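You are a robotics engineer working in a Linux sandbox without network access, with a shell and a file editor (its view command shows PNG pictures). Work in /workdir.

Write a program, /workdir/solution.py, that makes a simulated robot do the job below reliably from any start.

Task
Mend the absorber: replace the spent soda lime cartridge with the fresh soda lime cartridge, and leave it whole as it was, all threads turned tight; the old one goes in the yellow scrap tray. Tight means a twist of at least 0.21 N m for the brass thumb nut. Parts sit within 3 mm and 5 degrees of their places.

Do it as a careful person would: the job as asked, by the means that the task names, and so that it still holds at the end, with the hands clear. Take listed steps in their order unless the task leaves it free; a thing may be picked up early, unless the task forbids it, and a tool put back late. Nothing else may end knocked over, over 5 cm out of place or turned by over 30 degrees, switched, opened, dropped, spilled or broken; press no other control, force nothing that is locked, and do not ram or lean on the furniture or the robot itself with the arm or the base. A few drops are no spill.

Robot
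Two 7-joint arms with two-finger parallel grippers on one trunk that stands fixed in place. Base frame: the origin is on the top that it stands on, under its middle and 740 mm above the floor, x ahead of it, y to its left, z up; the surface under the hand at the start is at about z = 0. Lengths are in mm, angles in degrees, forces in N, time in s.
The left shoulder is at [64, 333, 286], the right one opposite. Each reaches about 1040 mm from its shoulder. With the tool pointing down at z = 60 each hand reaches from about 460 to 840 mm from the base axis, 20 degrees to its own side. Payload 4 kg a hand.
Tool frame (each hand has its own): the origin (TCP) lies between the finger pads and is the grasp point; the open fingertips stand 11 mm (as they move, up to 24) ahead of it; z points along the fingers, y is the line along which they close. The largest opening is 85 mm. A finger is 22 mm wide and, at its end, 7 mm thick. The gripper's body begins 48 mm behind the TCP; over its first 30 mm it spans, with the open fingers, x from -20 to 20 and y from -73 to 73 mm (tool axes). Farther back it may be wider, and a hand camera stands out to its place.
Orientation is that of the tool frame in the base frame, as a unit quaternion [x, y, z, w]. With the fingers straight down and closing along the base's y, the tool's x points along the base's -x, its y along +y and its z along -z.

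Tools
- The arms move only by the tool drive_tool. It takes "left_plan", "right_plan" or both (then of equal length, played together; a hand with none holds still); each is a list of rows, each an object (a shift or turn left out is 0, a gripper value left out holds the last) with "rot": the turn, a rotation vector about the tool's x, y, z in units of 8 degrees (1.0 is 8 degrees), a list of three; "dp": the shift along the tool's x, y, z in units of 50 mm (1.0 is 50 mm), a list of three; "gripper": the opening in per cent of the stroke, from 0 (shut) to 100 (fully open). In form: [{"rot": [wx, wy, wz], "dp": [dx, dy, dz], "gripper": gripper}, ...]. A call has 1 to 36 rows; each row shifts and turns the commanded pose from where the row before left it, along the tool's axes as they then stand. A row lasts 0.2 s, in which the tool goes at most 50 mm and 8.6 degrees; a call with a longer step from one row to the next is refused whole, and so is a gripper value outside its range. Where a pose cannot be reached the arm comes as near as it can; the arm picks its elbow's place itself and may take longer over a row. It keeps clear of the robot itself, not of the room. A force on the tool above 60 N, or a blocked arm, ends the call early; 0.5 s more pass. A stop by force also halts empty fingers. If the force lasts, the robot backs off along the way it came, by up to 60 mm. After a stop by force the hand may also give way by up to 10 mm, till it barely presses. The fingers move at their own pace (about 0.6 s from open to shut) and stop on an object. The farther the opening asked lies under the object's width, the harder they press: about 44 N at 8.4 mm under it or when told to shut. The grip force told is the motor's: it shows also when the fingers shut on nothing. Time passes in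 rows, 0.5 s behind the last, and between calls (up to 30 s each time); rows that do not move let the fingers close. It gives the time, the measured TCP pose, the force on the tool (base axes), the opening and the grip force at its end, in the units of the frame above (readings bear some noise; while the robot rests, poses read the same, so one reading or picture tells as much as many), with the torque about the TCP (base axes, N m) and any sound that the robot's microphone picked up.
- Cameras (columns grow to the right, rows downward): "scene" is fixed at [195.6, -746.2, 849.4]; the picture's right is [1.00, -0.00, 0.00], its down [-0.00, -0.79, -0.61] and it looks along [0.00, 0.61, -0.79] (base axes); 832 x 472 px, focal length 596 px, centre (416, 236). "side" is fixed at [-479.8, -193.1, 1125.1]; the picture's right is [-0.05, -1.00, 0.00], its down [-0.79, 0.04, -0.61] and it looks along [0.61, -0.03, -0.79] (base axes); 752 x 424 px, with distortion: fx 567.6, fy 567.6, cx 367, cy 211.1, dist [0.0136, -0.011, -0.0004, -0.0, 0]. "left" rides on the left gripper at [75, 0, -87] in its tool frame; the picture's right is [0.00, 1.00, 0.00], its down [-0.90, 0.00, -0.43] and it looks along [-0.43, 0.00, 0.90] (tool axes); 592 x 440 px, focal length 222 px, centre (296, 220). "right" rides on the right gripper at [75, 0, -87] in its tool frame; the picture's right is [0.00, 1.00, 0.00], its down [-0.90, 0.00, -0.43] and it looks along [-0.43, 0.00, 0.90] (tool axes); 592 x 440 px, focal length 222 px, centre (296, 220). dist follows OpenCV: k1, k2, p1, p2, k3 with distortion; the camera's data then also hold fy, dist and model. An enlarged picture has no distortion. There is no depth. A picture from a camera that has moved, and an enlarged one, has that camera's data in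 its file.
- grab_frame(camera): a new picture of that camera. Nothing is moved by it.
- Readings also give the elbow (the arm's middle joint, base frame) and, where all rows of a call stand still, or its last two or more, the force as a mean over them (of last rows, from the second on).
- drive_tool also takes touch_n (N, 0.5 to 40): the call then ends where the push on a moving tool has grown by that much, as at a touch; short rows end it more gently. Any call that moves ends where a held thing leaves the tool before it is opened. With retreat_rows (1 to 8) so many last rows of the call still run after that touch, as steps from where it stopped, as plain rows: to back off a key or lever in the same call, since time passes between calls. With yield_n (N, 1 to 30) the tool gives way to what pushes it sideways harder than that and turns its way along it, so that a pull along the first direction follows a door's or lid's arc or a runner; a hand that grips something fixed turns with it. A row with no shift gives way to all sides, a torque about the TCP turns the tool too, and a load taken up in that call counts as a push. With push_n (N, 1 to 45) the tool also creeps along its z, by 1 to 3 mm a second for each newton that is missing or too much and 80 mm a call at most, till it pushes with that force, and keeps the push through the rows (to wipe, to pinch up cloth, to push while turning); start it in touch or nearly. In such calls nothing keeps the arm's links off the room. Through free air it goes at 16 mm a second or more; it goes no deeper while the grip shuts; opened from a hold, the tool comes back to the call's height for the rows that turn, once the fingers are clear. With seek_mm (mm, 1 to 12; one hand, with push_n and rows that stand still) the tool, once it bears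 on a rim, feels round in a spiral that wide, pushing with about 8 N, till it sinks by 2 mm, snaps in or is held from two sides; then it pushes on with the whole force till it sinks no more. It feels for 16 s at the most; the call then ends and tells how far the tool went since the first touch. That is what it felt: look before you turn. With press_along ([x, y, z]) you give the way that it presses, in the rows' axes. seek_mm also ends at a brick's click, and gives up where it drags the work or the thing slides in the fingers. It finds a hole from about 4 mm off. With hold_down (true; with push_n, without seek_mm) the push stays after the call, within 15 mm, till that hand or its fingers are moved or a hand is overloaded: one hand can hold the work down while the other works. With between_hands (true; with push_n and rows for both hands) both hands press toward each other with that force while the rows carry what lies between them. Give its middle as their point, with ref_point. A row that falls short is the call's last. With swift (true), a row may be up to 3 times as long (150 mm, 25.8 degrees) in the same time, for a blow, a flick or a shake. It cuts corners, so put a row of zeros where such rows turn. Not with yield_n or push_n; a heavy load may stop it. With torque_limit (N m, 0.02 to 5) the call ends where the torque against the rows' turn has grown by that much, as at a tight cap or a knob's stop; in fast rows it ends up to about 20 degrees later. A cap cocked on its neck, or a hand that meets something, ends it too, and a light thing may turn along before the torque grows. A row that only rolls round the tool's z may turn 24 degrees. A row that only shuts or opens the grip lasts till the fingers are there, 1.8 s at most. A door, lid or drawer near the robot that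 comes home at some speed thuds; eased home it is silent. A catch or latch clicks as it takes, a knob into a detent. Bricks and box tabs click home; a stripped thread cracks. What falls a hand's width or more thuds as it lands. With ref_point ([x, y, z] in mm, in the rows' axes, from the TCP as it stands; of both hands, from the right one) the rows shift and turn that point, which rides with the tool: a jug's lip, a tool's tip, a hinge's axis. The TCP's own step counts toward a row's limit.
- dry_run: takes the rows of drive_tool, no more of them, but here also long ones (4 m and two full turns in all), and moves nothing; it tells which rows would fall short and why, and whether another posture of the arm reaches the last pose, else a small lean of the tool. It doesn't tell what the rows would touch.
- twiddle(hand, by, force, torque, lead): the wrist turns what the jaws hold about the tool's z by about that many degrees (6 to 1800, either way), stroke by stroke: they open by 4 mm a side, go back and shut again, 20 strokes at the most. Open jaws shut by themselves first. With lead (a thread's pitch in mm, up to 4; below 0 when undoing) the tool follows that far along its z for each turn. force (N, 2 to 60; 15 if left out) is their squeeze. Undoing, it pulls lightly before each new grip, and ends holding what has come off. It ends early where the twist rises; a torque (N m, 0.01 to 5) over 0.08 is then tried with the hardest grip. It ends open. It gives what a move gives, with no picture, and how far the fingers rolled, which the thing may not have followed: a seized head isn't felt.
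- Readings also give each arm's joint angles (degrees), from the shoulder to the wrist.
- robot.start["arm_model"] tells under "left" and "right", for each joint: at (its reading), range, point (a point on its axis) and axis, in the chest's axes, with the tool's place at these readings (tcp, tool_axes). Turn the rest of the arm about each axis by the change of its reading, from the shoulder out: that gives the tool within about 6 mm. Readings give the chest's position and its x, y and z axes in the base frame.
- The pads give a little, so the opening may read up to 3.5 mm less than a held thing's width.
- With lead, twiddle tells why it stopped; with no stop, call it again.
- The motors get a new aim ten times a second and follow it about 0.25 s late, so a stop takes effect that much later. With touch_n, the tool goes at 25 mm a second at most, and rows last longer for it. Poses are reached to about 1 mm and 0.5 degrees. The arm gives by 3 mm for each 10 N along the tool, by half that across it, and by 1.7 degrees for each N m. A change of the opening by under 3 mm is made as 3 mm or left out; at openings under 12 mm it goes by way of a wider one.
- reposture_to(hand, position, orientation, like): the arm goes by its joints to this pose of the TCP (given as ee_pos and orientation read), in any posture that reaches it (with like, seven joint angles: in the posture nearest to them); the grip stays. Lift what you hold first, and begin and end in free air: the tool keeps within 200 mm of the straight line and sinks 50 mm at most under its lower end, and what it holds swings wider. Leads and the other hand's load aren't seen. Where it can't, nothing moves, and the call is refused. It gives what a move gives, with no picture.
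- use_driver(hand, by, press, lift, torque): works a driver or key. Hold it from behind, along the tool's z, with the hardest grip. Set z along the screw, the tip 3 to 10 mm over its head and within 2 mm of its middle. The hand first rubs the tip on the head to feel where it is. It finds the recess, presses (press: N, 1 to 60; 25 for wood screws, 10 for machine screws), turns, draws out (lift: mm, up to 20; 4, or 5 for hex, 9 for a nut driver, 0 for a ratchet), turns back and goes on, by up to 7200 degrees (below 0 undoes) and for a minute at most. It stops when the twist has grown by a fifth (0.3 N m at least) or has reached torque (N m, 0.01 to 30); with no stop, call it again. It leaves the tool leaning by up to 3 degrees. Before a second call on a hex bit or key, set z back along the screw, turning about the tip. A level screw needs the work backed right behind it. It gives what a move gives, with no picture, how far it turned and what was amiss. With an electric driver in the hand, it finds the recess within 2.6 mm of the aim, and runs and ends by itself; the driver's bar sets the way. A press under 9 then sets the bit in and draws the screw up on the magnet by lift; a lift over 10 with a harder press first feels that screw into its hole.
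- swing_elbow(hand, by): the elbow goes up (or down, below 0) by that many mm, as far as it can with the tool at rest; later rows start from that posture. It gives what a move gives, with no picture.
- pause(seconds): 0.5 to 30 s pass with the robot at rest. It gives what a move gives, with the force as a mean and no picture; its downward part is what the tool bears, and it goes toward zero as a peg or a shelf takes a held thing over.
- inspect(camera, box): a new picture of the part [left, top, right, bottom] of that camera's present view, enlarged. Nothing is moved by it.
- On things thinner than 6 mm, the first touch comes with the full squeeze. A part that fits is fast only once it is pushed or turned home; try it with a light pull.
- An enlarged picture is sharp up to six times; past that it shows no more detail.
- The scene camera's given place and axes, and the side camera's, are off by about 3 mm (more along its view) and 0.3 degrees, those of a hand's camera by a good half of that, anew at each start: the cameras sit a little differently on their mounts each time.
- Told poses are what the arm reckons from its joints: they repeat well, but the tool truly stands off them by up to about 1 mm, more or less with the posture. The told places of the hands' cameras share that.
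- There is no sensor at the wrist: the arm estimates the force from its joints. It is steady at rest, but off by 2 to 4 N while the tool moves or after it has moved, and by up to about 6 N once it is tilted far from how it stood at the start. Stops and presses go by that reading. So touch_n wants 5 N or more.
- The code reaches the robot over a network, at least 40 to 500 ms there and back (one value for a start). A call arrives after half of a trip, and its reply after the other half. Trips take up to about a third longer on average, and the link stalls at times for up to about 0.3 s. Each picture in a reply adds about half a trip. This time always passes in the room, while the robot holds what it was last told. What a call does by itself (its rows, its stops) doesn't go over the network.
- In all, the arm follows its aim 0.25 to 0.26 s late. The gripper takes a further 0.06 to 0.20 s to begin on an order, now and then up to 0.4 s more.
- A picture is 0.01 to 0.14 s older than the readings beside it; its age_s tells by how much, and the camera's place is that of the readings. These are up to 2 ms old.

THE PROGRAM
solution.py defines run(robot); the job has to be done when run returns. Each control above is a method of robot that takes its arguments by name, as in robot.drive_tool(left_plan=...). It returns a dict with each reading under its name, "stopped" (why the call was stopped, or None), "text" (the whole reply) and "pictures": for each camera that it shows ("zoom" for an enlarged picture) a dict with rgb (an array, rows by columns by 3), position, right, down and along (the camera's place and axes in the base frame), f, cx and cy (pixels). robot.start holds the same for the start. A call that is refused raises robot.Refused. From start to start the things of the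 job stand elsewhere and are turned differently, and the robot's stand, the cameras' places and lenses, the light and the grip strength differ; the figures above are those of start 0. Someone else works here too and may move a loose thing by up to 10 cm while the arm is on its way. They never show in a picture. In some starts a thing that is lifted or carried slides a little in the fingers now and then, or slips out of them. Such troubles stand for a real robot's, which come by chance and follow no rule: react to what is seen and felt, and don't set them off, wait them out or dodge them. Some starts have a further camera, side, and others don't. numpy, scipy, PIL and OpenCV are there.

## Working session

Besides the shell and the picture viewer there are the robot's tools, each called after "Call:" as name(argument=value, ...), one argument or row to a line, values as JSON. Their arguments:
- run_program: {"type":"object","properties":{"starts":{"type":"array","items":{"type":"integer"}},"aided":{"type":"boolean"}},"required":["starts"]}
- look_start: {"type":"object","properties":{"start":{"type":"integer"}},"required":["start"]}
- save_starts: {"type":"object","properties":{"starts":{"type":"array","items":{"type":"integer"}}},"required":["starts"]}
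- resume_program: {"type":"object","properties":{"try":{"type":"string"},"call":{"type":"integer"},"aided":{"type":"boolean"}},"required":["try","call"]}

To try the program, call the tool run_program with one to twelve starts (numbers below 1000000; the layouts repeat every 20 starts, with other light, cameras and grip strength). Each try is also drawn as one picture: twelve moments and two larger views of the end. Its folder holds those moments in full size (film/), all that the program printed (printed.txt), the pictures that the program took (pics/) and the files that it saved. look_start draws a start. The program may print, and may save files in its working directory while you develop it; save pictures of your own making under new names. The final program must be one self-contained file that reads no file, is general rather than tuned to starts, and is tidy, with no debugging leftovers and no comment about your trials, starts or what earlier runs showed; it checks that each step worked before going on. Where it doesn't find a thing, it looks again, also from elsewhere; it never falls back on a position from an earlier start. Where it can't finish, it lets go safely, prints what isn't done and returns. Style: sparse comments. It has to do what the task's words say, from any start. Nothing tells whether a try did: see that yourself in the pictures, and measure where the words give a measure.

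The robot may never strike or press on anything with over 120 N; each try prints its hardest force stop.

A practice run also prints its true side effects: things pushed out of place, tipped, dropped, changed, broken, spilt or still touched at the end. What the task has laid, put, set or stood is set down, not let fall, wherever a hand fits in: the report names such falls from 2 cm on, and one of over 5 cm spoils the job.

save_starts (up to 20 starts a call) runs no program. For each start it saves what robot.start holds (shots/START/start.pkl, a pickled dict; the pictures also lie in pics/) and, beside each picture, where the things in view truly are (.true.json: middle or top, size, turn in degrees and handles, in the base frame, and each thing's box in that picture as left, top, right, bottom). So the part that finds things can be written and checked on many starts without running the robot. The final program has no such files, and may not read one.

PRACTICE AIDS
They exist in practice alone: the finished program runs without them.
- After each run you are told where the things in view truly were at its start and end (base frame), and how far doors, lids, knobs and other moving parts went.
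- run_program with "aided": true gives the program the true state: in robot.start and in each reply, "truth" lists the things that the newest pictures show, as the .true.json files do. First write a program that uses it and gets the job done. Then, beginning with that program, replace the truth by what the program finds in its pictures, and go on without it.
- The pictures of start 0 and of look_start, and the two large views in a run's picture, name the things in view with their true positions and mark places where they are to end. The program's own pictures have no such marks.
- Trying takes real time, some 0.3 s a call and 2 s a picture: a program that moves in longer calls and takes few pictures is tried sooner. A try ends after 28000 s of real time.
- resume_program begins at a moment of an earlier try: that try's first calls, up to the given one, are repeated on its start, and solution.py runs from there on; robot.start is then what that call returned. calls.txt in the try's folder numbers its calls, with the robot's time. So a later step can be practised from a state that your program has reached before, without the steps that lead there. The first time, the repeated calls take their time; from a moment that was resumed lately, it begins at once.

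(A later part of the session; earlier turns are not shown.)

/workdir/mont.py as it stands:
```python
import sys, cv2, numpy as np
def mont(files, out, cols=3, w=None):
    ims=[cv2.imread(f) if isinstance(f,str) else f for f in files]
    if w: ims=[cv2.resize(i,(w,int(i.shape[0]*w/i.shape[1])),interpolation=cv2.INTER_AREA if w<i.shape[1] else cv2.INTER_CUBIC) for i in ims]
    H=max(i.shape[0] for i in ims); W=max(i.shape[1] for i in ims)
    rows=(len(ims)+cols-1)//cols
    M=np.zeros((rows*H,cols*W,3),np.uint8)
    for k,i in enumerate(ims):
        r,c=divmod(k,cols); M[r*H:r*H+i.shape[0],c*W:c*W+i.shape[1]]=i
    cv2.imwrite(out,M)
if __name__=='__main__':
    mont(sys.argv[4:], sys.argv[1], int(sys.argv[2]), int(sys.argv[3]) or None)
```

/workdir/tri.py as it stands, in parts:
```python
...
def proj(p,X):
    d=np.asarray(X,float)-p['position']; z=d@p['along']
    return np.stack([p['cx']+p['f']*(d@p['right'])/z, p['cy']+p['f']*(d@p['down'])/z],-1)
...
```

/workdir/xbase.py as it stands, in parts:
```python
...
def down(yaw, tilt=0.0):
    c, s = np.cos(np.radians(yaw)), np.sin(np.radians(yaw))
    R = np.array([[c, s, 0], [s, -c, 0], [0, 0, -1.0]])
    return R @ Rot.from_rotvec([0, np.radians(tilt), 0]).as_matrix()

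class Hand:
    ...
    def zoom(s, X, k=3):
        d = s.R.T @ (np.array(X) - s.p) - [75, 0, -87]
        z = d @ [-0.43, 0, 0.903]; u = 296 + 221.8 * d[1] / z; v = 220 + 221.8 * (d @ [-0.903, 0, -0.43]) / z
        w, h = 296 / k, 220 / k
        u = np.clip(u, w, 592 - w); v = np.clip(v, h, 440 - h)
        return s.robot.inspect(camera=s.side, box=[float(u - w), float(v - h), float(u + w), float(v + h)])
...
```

Call:
run_program(
  starts=[18,9,38],
  aided=true,
)

```text
start 18: the program ran to its end; ended at 155 s after 37 calls; force stops 0; side effects: none; picture: runs/006_start18/film.png
truly, at the start (base frame, mm): fresh soda lime cartridge middle [145.0, 38.0, 34.0], turned -43.0 degrees; seal ring middle [243.0, -153.0, 96.0], turned -45.0 degrees; clamp lid middle [243.0, -153.0, 116.0], turned -45.0 degrees; brass thumb nut middle [204.0, -115.0, 121.0], turned -45.0 degrees; brass thumb nut middle [281.0, -192.0, 121.0], turned -45.0 degrees; spent soda lime cartridge middle [243.0, -153.0, 64.0], turned -45.0 degrees; yellow scrap tray top [415.0, -369.0, 4.0], turned -45.0 degrees; leaflet middle [436.0, 85.0, 133.0], turned -61.0 degrees; scrap tray middle [415.0, -369.0, 15.0], turned -45.0 degrees
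truly, at the end (base frame, mm): fresh soda lime cartridge middle [145.0, 38.0, 34.0], turned -43.0 degrees; seal ring middle [243.0, -153.0, 96.0], turned -45.0 degrees; clamp lid middle [243.0, -153.0, 116.0], turned -45.0 degrees; brass thumb nut middle [204.0, -115.0, 121.0], turned -43.0 degrees; brass thumb nut middle [281.0, -192.0, 121.0], turned -45.0 degrees; spent soda lime cartridge middle [243.0, -154.0, 64.0], turned -45.0 degrees; yellow scrap tray top [415.0, -369.0, 4.0], turned -45.0 degrees; leaflet middle [436.0, 85.0, 133.0], turned -61.0 degrees; scrap tray middle [415.0, -369.0, 15.0], turned -45.0 degrees
.2 -2.8] stop None []
    TEXT: left joints allow a turn about the tool's z of: [230.0, -210.0]
at nut t 87.4 p [ 204.5 -115.2  140.9] yaw -72.0 z [-0.01 -0.   -1.  ] w 39.6 gf 0.1 F [-2.3  1.5  2.2] M [-0.28, -0.14, 0.25] q [67.9 31.9 -5.6 96.2  3.3 52.1 -2.6] stop None []
    TEXT: left joints allow a turn about the tool's z of: [230.0, -210.0]
roll+120 t 89.8 p [ 204.7 -115.5  141.2] yaw 168.2 z [-0.01  0.   -1.  ] w 39.6 gf 0.0 F [0.8 3.5 0.2] M [-0.53, 0.32, 0.15] q [ 31.8  63.7 -85.6  94.7  63.8  83.9  67.7] stop None []
    TEXT: left joints allow a turn about the tool's z of: [110.0, -330.0]
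turn 0 t 94.1 p [ 204.3 -115.2  139.9] yaw 48.2 z [ 0. -0. -1.] w 27.2 gf 24.4 F [1.7 3.2 0.3] M [-0.34, 0.34, -0.06] q [110.1  45.1  64.8  98.1 -44.3  66.4 -80.7] stop None []
    TEXT: left joints allow a turn about the tool's z of: [350.0, 0.0]
  back t 98.7 p [ 204.5 -115.5  142.2] yaw 168.0 z [-0.  0. -1.] w 37.3 gf 0.1 F [-0.9  2.5 -0.2] M [-0.41, -0.02, -0.02] q [ 32.8  57.2 -77.1  94.6  57.2  76.6  72.4] stop None []
    TEXT: left joints allow a turn about the tool's z of: [110.0, -330.0]
turn 1 t 103.3 p [ 204.9 -114.9  142.5] yaw 48.2 z [ 0. -0. -1.] w 27.2 gf 27.3 F [ 0.6  3.5 -0.3] M [-0.44, 0.04, 0.05] q [109.3  43.8  63.   98.  -42.7  65.6 -81.9] stop None []
    TEXT: left joints allow a turn about the tool's z of: [350.0, -10.0]
  back t 107.8 p [ 204.7 -115.9  142.8] yaw 168.1 z [-0. -0. -1.] w 37.3 gf 0.1 F [-1.6  1.3  0.5] M [-0.29, 0.11, 0.26] q [ 32.8  56.1 -75.8  94.8  56.1  75.3  73.3] stop None []
    TEXT: left joints allow a turn about the tool's z of: [110.0, -330.0]
roll-120 t 110.8 p [ 204.5 -115.4  143. ] yaw -72.2 z [-0. -0. -1.] w 37.6 gf 0.0 F [-2.8  1.5 -0.9] M [-0.17, -0.07, 0.28] q [77.8 31.4  9.2 96.5 -6.4 52.5  6.2] stop None []
    TEXT: left joints allow a turn about the tool's z of: [230.0, -210.0]
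{'name': 'brass thumb nut', 'centre': [204.0, -115.0, 123.0], 'size': [28.0, 28.0, 15.0], 'yaw': 31.0, 'tilt': 0, 'foot_top_z': [115.0, 130.0]}
twiddle t 154.0 p [ 204.3 -115.2  141.9] yaw -87.1 z [-0.01  0.01 -1.  ] w 41.2 gf 0.0 F [-1.6  2.3  0.7] M [-0.28, -0.07, -0.01] q [ 63.7  32.5 -12.1  95.7   7.8  53.    8.4] stop the twist at the wrist rose to the torque asked for []
    TEXT: fingers rolled: 429.0 | strokes: 5 | stopped: the twist at the wrist rose to the torque asked for
{'name': 'brass thumb nut', 'centre': [204.0, -115.0, 121.0], 'size': [28.0, 28.0, 15.0], 'yaw': -43.0, 'tilt': 0, 'foot_top_z': [114.0, 129.0]}

start 9: the program ran to its end; ended at 146 s after 37 calls; force stops 0; side effects: none; picture: runs/006_start9/film.png
truly, at the start (base frame, mm): fresh soda lime cartridge middle [259.0, 29.0, 34.0], turned 148.0 degrees; seal ring middle [243.0, -153.0, 96.0], turned -45.0 degrees; clamp lid middle [243.0, -153.0, 116.0], turned -45.0 degrees; brass thumb nut middle [204.0, -115.0, 121.0], turned -45.0 degrees; brass thumb nut middle [281.0, -192.0, 121.0], turned -45.0 degrees; spent soda lime cartridge middle [243.0, -153.0, 64.0], turned -45.0 degrees; yellow scrap tray top [414.0, -355.0, 4.0], turned -38.0 degrees; leaflet middle [447.0, 72.0, 133.0], turned -44.0 degrees; scrap tray middle [414.0, -355.0, 15.0], turned -38.0 degrees
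truly, at the end (base frame, mm): fresh soda lime cartridge middle [259.0, 29.0, 34.0], turned 148.0 degrees; seal ring middle [243.0, -153.0, 96.0], turned -45.0 degrees; clamp lid middle [243.0, -153.0, 116.0], turned -45.0 degrees; brass thumb nut middle [204.0, -115.0, 121.0], turned -43.0 degrees; brass thumb nut middle [281.0, -192.0, 121.0], turned -45.0 degrees; spent soda lime cartridge middle [243.0, -153.0, 64.0], turned -45.0 degrees; yellow scrap tray top [414.0, -355.0, 4.0], turned -38.0 degrees; leaflet middle [447.0, 72.0, 133.0], turned -44.0 degrees; scrap tray middle [414.0, -355.0, 15.0], turned -38.0 degrees
7  3.9] stop None []
    TEXT: left joints allow a turn about the tool's z of: [230.0, -210.0]
at nut t 81.1 p [ 204.  -115.1  140.6] yaw -72.2 z [ 0. -0. -1.] w 40.4 gf 0.1 F [-3.7 -0.9 -0.6] M [0.15, -0.54, -0.02] q [75.7 31.5  5.8 96.7 -3.8 51.9  3.7] stop None []
    TEXT: left joints allow a turn about the tool's z of: [230.0, -210.0]
roll+120 t 83.1 p [ 205.3 -116.   141.2] yaw 168.2 z [ 0. -0. -1.] w 40.4 gf 0.0 F [-2.8 -1.7 -3.1] M [0.32, -0.57, 0.17] q [ 32.6  57.5 -77.5  95.   58.   76.7  71.6] stop None []
    TEXT: left joints allow a turn about the tool's z of: [110.0, -330.0]
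turn 0 t 87.3 p [ 204.7 -114.4  141.2] yaw 48.4 z [ 0.01  0.   -1.  ] w 27.1 gf 24.7 F [-1.   0.5 -2.3] M [0.28, -0.52, -0.21] q [109.4  43.8  62.7  98.  -42.1  65.1 -82.7] stop None []
    TEXT: left joints allow a turn about the tool's z of: [350.0, -10.0]
  back t 91.5 p [ 204.5 -115.7  142.5] yaw 167.9 z [ 0. -0. -1.] w 37.6 gf 0.0 F [-2.4 -0.7 -0.9] M [0.05, -0.45, -0.02] q [ 33.8  53.2 -71.6  95.   53.3  72.1  75.2] stop None []
    TEXT: left joints allow a turn about the tool's z of: [110.0, -330.0]
turn 1 t 96.0 p [ 204.4 -114.9  142.5] yaw 48.4 z [ 0. -0. -1.] w 27.1 gf 26.1 F [-0.4  1.5 -3.8] M [0.29, -0.36, -0.11] q [109.9  44.5  64.3  97.9 -43.4  66.3 -81.6] stop None []
    TEXT: left joints allow a turn about the tool's z of: [350.0, 0.0]
  back t 101.2 p [ 204.  -115.3  142.8] yaw 167.9 z [ 0. -0. -1.] w 37.6 gf 0.2 F [-2.4 -1.   0.7] M [0.22, -0.29, 0.02] q [ 33.6  54.2 -73.   94.8  54.1  73.5  74.6] stop None []
    TEXT: left joints allow a turn about the tool's z of: [110.0, -330.0]
roll-120 t 103.3 p [ 204.2 -116.2  143.1] yaw -71.9 z [ 0.   -0.01 -1.  ] w 37.6 gf 0.2 F [-0.5 -1.9 -1.1] M [0.4, -0.13, 0.09] q [80.1 31.4 12.1 96.8 -7.8 52.3  7. ] stop None []
    TEXT: left joints allow a turn about the tool's z of: [230.0, -200.0]
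{'name': 'brass thumb nut', 'centre': [204.0, -115.0, 123.0], 'size': [28.0, 28.0, 15.0], 'yaw': 62.0, 'tilt': 0, 'foot_top_z': [115.0, 130.0]}
twiddle t 145.5 p [ 204.3 -114.9  141.5] yaw -117.1 z [ 0.01  0.01 -1.  ] w 41.2 gf 0.0 F [-1.5 -1.5 -2.3] M [0.3, -0.27, 0.04] q [ 60.2  33.2 -18.5  95.9  13.4  53.2  33.1] stop the twist at the wrist rose to the torque asked for []
    TEXT: fingers rolled: 454.0 | strokes: 5 | stopped: the twist at the wrist rose to the torque asked for
{'name': 'brass thumb nut', 'centre': [204.0, -115.0, 121.0], 'size': [28.0, 28.0, 15.0], 'yaw': -43.0, 'tilt': 0, 'foot_top_z': [114.0, 129.0]}

start 38: the program ran to its end; ended at 146 s after 37 calls; force stops 0; side effects: none; picture: runs/006_start38/film.png
truly, at the start (base frame, mm): fresh soda lime cartridge middle [145.0, 38.0, 34.0], turned -43.0 degrees; seal ring middle [243.0, -153.0, 96.0], turned -45.0 degrees; clamp lid middle [243.0, -153.0, 116.0], turned -45.0 degrees; brass thumb nut middle [204.0, -115.0, 121.0], turned -45.0 degrees; brass thumb nut middle [281.0, -192.0, 121.0], turned -45.0 degrees; spent soda lime cartridge middle [243.0, -153.0, 64.0], turned -45.0 degrees; yellow scrap tray top [415.0, -369.0, 4.0], turned -45.0 degrees; leaflet middle [436.0, 85.0, 133.0], turned -61.0 degrees; scrap tray middle [415.0, -369.0, 15.0], turned -45.0 degrees
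truly, at the end (base frame, mm): fresh soda lime cartridge middle [145.0, 38.0, 34.0], turned -43.0 degrees; seal ring middle [243.0, -153.0, 96.0], turned -45.0 degrees; clamp lid middle [243.0, -153.0, 116.0], turned -45.0 degrees; brass thumb nut middle [204.0, -115.0, 121.0], turned -44.0 degrees; brass thumb nut middle [281.0, -192.0, 121.0], turned -45.0 degrees; spent soda lime cartridge middle [243.0, -153.0, 64.0], turned -45.0 degrees; yellow scrap tray top [415.0, -369.0, 4.0], turned -45.0 degrees; leaflet middle [436.0, 85.0, 133.0], turned -61.0 degrees; scrap tray middle [415.0, -369.0, 15.0], turned -45.0 degrees
None []
    TEXT: left joints allow a turn about the tool's z of: [230.0, -190.0]
at nut t 80.1 p [ 204.8 -114.7  140.2] yaw -72.0 z [-0.    0.01 -1.  ] w 39.6 gf 0.1 F [-0.6 -0.5  1.2] M [0.02, -0.07, 0.25] q [ 84.6  32.5  19.4  96.6 -12.8  53.5  11.8] stop None []
    TEXT: left joints allow a turn about the tool's z of: [230.0, -170.0]
roll+120 t 82.3 p [ 205.  -115.   140.6] yaw 167.9 z [ 0.  0. -1.] w 39.6 gf 0.1 F [ 0.6 -0.3  1.2] M [-0.04, 0.12, -0.03] q [ 35.6  50.  -65.9  94.9  48.8  68.8  78.8] stop None []
    TEXT: left joints allow a turn about the tool's z of: [110.0, -330.0]
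turn 0 t 87.4 p [ 204.6 -115.4  140.9] yaw 48.2 z [ 0.    0.01 -1.  ] w 27.2 gf 21.1 F [0.1 0.6 1.7] M [-0.08, -0.02, -0.06] q [109.9  45.2  64.8  97.6 -44.   67.  -80.9] stop None []
    TEXT: left joints allow a turn about the tool's z of: [350.0, 0.0]
  back t 92.3 p [ 203.7 -115.3  141.9] yaw 167.9 z [ 0.  0. -1.] w 37.6 gf 0.1 F [-0.2 -1.4  0.7] M [0.24, -0.14, -0.01] q [ 33.9  54.  -72.4  94.7  53.7  73.3  74.9] stop None []
    TEXT: left joints allow a turn about the tool's z of: [110.0, -330.0]
turn 1 t 96.6 p [ 204.2 -115.7  142.3] yaw 48.5 z [ 0.01  0.01 -1.  ] w 27.2 gf 20.4 F [0.8 2.3 0.4] M [0.2, -0.11, -0.11] q [110.3  45.1  65.   97.7 -43.9  66.9 -81.5] stop None []
    TEXT: left joints allow a turn about the tool's z of: [350.0, 0.0]
  back t 100.8 p [ 204.4 -115.7  142.5] yaw 167.8 z [ 0. -0. -1.] w 37.6 gf 0.1 F [ 1.2 -3.1  1.9] M [0.43, 0.16, -0.09] q [ 33.6  54.1 -72.7  94.7  53.9  73.3  75. ] stop None []
    TEXT: left joints allow a turn about the tool's z of: [110.0, -330.0]
roll-120 t 102.8 p [ 204.8 -116.1  142.5] yaw -71.8 z [ 0.01  0.   -1.  ] w 37.6 gf 0.0 F [-0.3 -0.5  1.5] M [-0.07, -0.05, -0.04] q [80.4 31.8 12.6 96.4 -7.9 52.9  7. ] stop None []
    TEXT: left joints allow a turn about the tool's z of: [230.0, -200.0]
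{'name': 'brass thumb nut', 'centre': [204.0, -115.0, 123.0], 'size': [28.0, 28.0, 15.0], 'yaw': 62.0, 'tilt': 0, 'foot_top_z': [115.0, 130.0]}
twiddle t 145.2 p [ 204.5 -114.7  141. ] yaw -117.9 z [ 0.    0.01 -1.  ] w 41.2 gf 0.0 F [0.  0.  1.8] M [0.01, -0.12, -0.01] q [ 59.7  33.5 -19.   95.5  13.4  53.6  34.1] stop the twist at the wrist rose to the torque asked for []
    TEXT: fingers rolled: 454.0 | strokes: 5 | stopped: the twist at the wrist rose to the torque asked for
{'name': 'brass thumb nut', 'centre': [204.0, -115.0, 121.0], 'size': [28.0, 28.0, 15.0], 'yaw': -44.0, 'tilt': 0, 'foot_top_z': [114.0, 129.0]}
```

```bash
cd /workdir; grep -v "TEXT: left joints allow a turn about the tool's z of: \[[-0-9., ]*\]$" runs/006_start18/printed.txt | cut -c1-330; tail -n 4 runs/006_start9/printed.txt runs/006_start38/printed.txt; ls -la --time-style=full-iso runs/006*/printed.txt
```

```text
over t 3.3 p [ 242.1 -153.1  380. ] yaw -90.2 z [ 0. -0. -1.] w 85.1 gf 0.0 F [-1.8  2.3  0.3] M [-0.28, -0.12, 0.06] q [65.8 29.3 -7.  54.3  3.6 96.6 18.5] stop None []
over t 6.8 p [ 302.4 -154.1  199.5] yaw 0.1 z [-0.01 -0.   -1.  ] w 85.1 gf 0.0 F [-2.5  0.3 -0.3] M [-0.03, -0.36, -0.01] q [ 70.6  36.5  13.3  75.6  -8.8  69.1 -56.7] stop None []
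over t 11.4 p [ 302.5 -153.1  199.7] yaw -90.3 z [ 0. -0. -1.] w 56.3 gf 0.1 F [-0.8  1.6  2.3] M [-0.27, 0.04, 0.06] q [57.7 36.6 -9.8 75.4  6.3 68.3 22.3] stop None []
over t 14.3 p [ 302.5 -154.3  199.9] yaw -89.6 z [ 0.    0.01 -1.  ] w 28.4 gf 0.0 F [-0.1  2.3  2. ] M [-0.33, 0.18, -0.12] q [58.1 37.1 -9.5 74.6  6.4 69.1 21.5] stop None []
touch 24 t 41.5 p [ 138.4 -210.2  167. ] yaw -89.8 z [ 0.  0. -1.] w 24.5 gf 0.0 F [-0.3  3.1  0.2] M [-0.48, 0.02, 0.06] q [76.7 39.5 -9.  76.6  6.5 64.8  3.4] stop None []
touch 56 t 62.3 p [ 138.4 -210.2  167. ] yaw -89.8 z [ 0.  0. -1.] w 56.3 gf 0.1 F [ 0.   3.4 -0.1] M [-0.52, 0.06, 0.06] q [76.7 39.5 -9.  76.6  6.5 64.8  3.4] stop None []
touch 85 t 83.0 p [ 138.5 -210.2  167. ] yaw -89.8 z [ 0.  0. -1.] w 85.1 gf 0.0 F [ 0.1  3.2 -0.1] M [-0.49, 0.07, 0.08] q [76.7 39.5 -9.  76.6  6.5 64.8  3.4] stop None []
above nut t 85.8 p [ 204.4 -114.6  170. ] yaw -72.0 z [ 0. -0. -1.] w 39.6 gf 0.1 F [-1.7  2.5 -2.1] M [-0.44, -0.11, -0.02] q [68.3 29.3 -5.3 94.4  3.3 56.2 -2.8] stop None []
at nut t 87.4 p [ 204.5 -115.2  140.9] yaw -72.0 z [-0.01 -0.   -1.  ] w 39.6 gf 0.1 F [-2.3  1.5  2.2] M [-0.28, -0.14, 0.25] q [67.9 31.9 -5.6 96.2  3.3 52.1 -2.6] stop None []
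roll+120 t 89.8 p [ 204.7 -115.5  141.2] yaw 168.2 z [-0.01  0.   -1.  ] w 39.6 gf 0.0 F [0.8 3.5 0.2] M [-0.53, 0.32, 0.15] q [ 31.8  63.7 -85.6  94.7  63.8  83.9  67.7] stop None []
turn 0 t 94.1 p [ 204.3 -115.2  139.9] yaw 48.2 z [ 0. -0. -1.] w 27.2 gf 24.4 F [1.7 3.2 0.3] M [-0.34, 0.34, -0.06] q [110.1  45.1  64.8  98.1 -44.3  66.4 -80.7] stop None []
  back t 98.7 p [ 204.5 -115.5  142.2] yaw 168.0 z [-0.  0. -1.] w 37.3 gf 0.1 F [-0.9  2.5 -0.2] M [-0.41, -0.02, -0.02] q [ 32.8  57.2 -77.1  94.6  57.2  76.6  72.4] stop None []
turn 1 t 103.3 p [ 204.9 -114.9  142.5] yaw 48.2 z [ 0. -0. -1.] w 27.2 gf 27.3 F [ 0.6  3.5 -0.3] M [-0.44, 0.04, 0.05] q [109.3  43.8  63.   98.  -42.7  65.6 -81.9] stop None []
  back t 107.8 p [ 204.7 -115.9  142.8] yaw 168.1 z [-0. -0. -1.] w 37.3 gf 0.1 F [-1.6  1.3  0.5] M [-0.29, 0.11, 0.26] q [ 32.8  56.1 -75.8  94.8  56.1  75.3  73.3] stop None []
roll-120 t 110.8 p [ 204.5 -115.4  143. ] yaw -72.2 z [-0. -0. -1.] w 37.6 gf 0.0 F [-2.8  1.5 -0.9] M [-0.17, -0.07, 0.28] q [77.8 31.4  9.2 96.5 -6.4 52.5  6.2] stop None []
{'name': 'brass thumb nut', 'centre': [204.0, -115.0, 123.0], 'size': [28.0, 28.0, 15.0], 'yaw': 31.0, 'tilt': 0, 'foot_top_z': [115.0, 130.0]}
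twiddle t 154.0 p [ 204.3 -115.2  141.9] yaw -87.1 z [-0.01  0.01 -1.  ] w 41.2 gf 0.0 F [-1.6  2.3  0.7] M [-0.28, -0.07, -0.01] q [ 63.7  32.5 -12.1  95.7   7.8  53.    8.4] stop the twist at the wrist rose to the torque asked for []
    TEXT: fingers rolled: 429.0 | strokes: 5 | stopped: the twist at the wrist rose to the torque asked for
{'name': 'brass thumb nut', 'centre': [204.0, -115.0, 121.0], 'size': [28.0, 28.0, 15.0], 'yaw': -43.0, 'tilt': 0, 'foot_top_z': [114.0, 129.0]}
==> runs/006_start9/printed.txt <==
{'name': 'brass thumb nut', 'centre': [204.0, -115.0, 123.0], 'size': [28.0, 28.0, 15.0], 'yaw': 62.0, 'tilt': 0, 'foot_top_z': [115.0, 130.0]}
twiddle t 145.5 p [ 204.3 -114.9  141.5] yaw -117.1 z [ 0.01  0.01 -1.  ] w 41.2 gf 0.0 F [-1.5 -1.5 -2.3] M [0.3, -0.27, 0.04] q [ 60.2  33.2 -18.5  95.9  13.4  53.2  33.1] stop the twist at the wrist rose to the torque asked for []
    TEXT: fingers rolled: 454.0 | strokes: 5 | stopped: the twist at the wrist rose to the torque asked for
{'name': 'brass thumb nut', 'centre': [204.0, -115.0, 121.0], 'size': [28.0, 28.0, 15.0], 'yaw': -43.0, 'tilt': 0, 'foot_top_z': [114.0, 129.0]}

==> runs/006_start38/printed.txt <==
{'name': 'brass thumb nut', 'centre': [204.0, -115.0, 123.0], 'size': [28.0, 28.0, 15.0], 'yaw': 62.0, 'tilt': 0, 'foot_top_z': [115.0, 130.0]}
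twiddle t 145.2 p [ 204.5 -114.7  141. ] yaw -117.9 z [ 0.    0.01 -1.  ] w 41.2 gf 0.0 F [0.  0.  1.8] M [0.01, -0.12, -0.01] q [ 59.7  33.5 -19.   95.5  13.4  53.6  34.1] stop the twist at the wrist rose to the torque asked for []
    TEXT: fingers rolled: 454.0 | strokes: 5 | stopped: the twist at the wrist rose to the torque asked for
{'name': 'brass thumb nut', 'centre': [204.0, -115.0, 121.0], 'size': [28.0, 28.0, 15.0], 'yaw': -44.0, 'tilt': 0, 'foot_top_z': [114.0, 129.0]}
-rw-r--r-- 1 agent agent 4388 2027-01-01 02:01:03.444443150 +0000 runs/006_start18/printed.txt
-rw-r--r-- 1 agent agent 4440 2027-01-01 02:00:46.064442417 +0000 runs/006_start38/printed.txt
-rw-r--r-- 1 agent agent 4382 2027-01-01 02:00:49.108442545 +0000 runs/006_start9/printed.txt
```

```bash
cd /workdir; grep touch runs/006_start{9,38}/printed.txt | cut -c1-220; ls runs/006_start18/pics | grep zoom.png | tr '\n' ' '; cat > ov.py <<'E'
import json, cv2, numpy as np, sys
from xbase import down
from tri import proj
from mont import mont
def load(f):
    p={k:(np.array(v) if isinstance(v,list) else v) for k,v in json.load(open(f[:-4]+'.json')).items()}; p['rgb']=cv2.imread(f)[:,:,::-1].copy(); return p
if __name__=='__main__':
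    import glob
    fs=sorted(glob.glob('runs/006_start18/pics/*zoom.png'))[:5]
    poses=[([302.4,-154.1,199.5],0)]*2+[([302.5,-153.1,199.7],-90.3)]*2+[([302.5,-154.3,199.9],-89.6)]
    ims=[]
    for k,(f,(P,yaw)) in enumerate(zip(fs,poses)):
        p=load(f); im=cv2.convertScaleAbs(p['rgb'][:,:,::-1],alpha=1.8); R=down(yaw)
        ax=0 if k in(0,1) else 1
        if k in (1,): ax=0
        if k in (3,4,2): ax=0 if k==3 else 1
        for a in range(-100,121,20):
            L=np.zeros((2,3));L[:,ax]=a;L[:,2]=[20,-200]; cv2.polylines(im,[proj(p,P+L@R.T).astype(np.int32)],False,(0,255,0) if a else (0,0,255))
        for z in range(-200,21,20):
            L=np.zeros((2,3));L[:,ax]=[-100,120];L[:,2]=z; cv2.polylines(im,[proj(p,P+L@R.T).astype(np.int32)],False,(0,255,0) if z else (0,0,255))
        ims.append(im)
    mont(ims,'v/a.png',2)
E
python3 ov.py
```

```text
runs/006_start9/printed.txt:touch 24 t 37.6 p [ 141.5 -208.5  168.5] yaw -89.8 z [ 0. -0. -1.] w 24.4 gf 0.1 F [-2.4 -2.4 -2.6] M [0.17, -0.38, 0.09] q [81.6 38.4  0.5 77.5 -0.2 64.   8.7] stop None []
runs/006_start9/printed.txt:touch 56 t 57.6 p [ 141.5 -208.5  168.5] yaw -89.8 z [ 0. -0. -1.] w 56.4 gf 0.1 F [-2.3 -2.3 -2.6] M [0.18, -0.36, 0.08] q [81.6 38.4  0.5 77.5 -0.2 64.   8.7] stop None []
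runs/006_start9/printed.txt:touch 85 t 77.5 p [ 141.5 -208.5  168.5] yaw -89.8 z [ 0. -0. -1.] w 85.2 gf 0.0 F [-2.6 -2.  -2.5] M [0.12, -0.42, 0.07] q [81.6 38.4  0.5 77.5 -0.2 64.   8.7] stop None []
runs/006_start38/printed.txt:touch 24 t 36.9 p [ 142.  -207.7  169.4] yaw -90.2 z [ 0.    0.01 -1.  ] w 23.7 gf 0.1 F [-0.4 -1.   1.8] M [0.19, -0.15, -0.04] q [89.4 38.8 14.5 77.4 -9.7 65.4 16.3] stop None []
runs/006_start38/printed.txt:touch 56 t 56.8 p [ 142.  -207.7  169.4] yaw -90.2 z [ 0.    0.01 -1.  ] w 56.4 gf 0.0 F [-0.5 -1.   1.9] M [0.2, -0.15, -0.06] q [89.4 38.8 14.5 77.4 -9.7 65.4 16.3] stop None []
runs/006_start38/printed.txt:touch 85 t 76.8 p [ 142.  -207.7  169.4] yaw -90.2 z [ 0.    0.01 -1.  ] w 85.2 gf 0.1 F [-0.5 -0.9  1.9] M [0.2, -0.14, -0.07] q [89.4 38.8 14.5 77.4 -9.7 65.4 16.3] stop None []
004_zoom.png 005_zoom.png 007_zoom.png 009_zoom.png 011_zoom.png 048_zoom.png 051_zoom.png 
```

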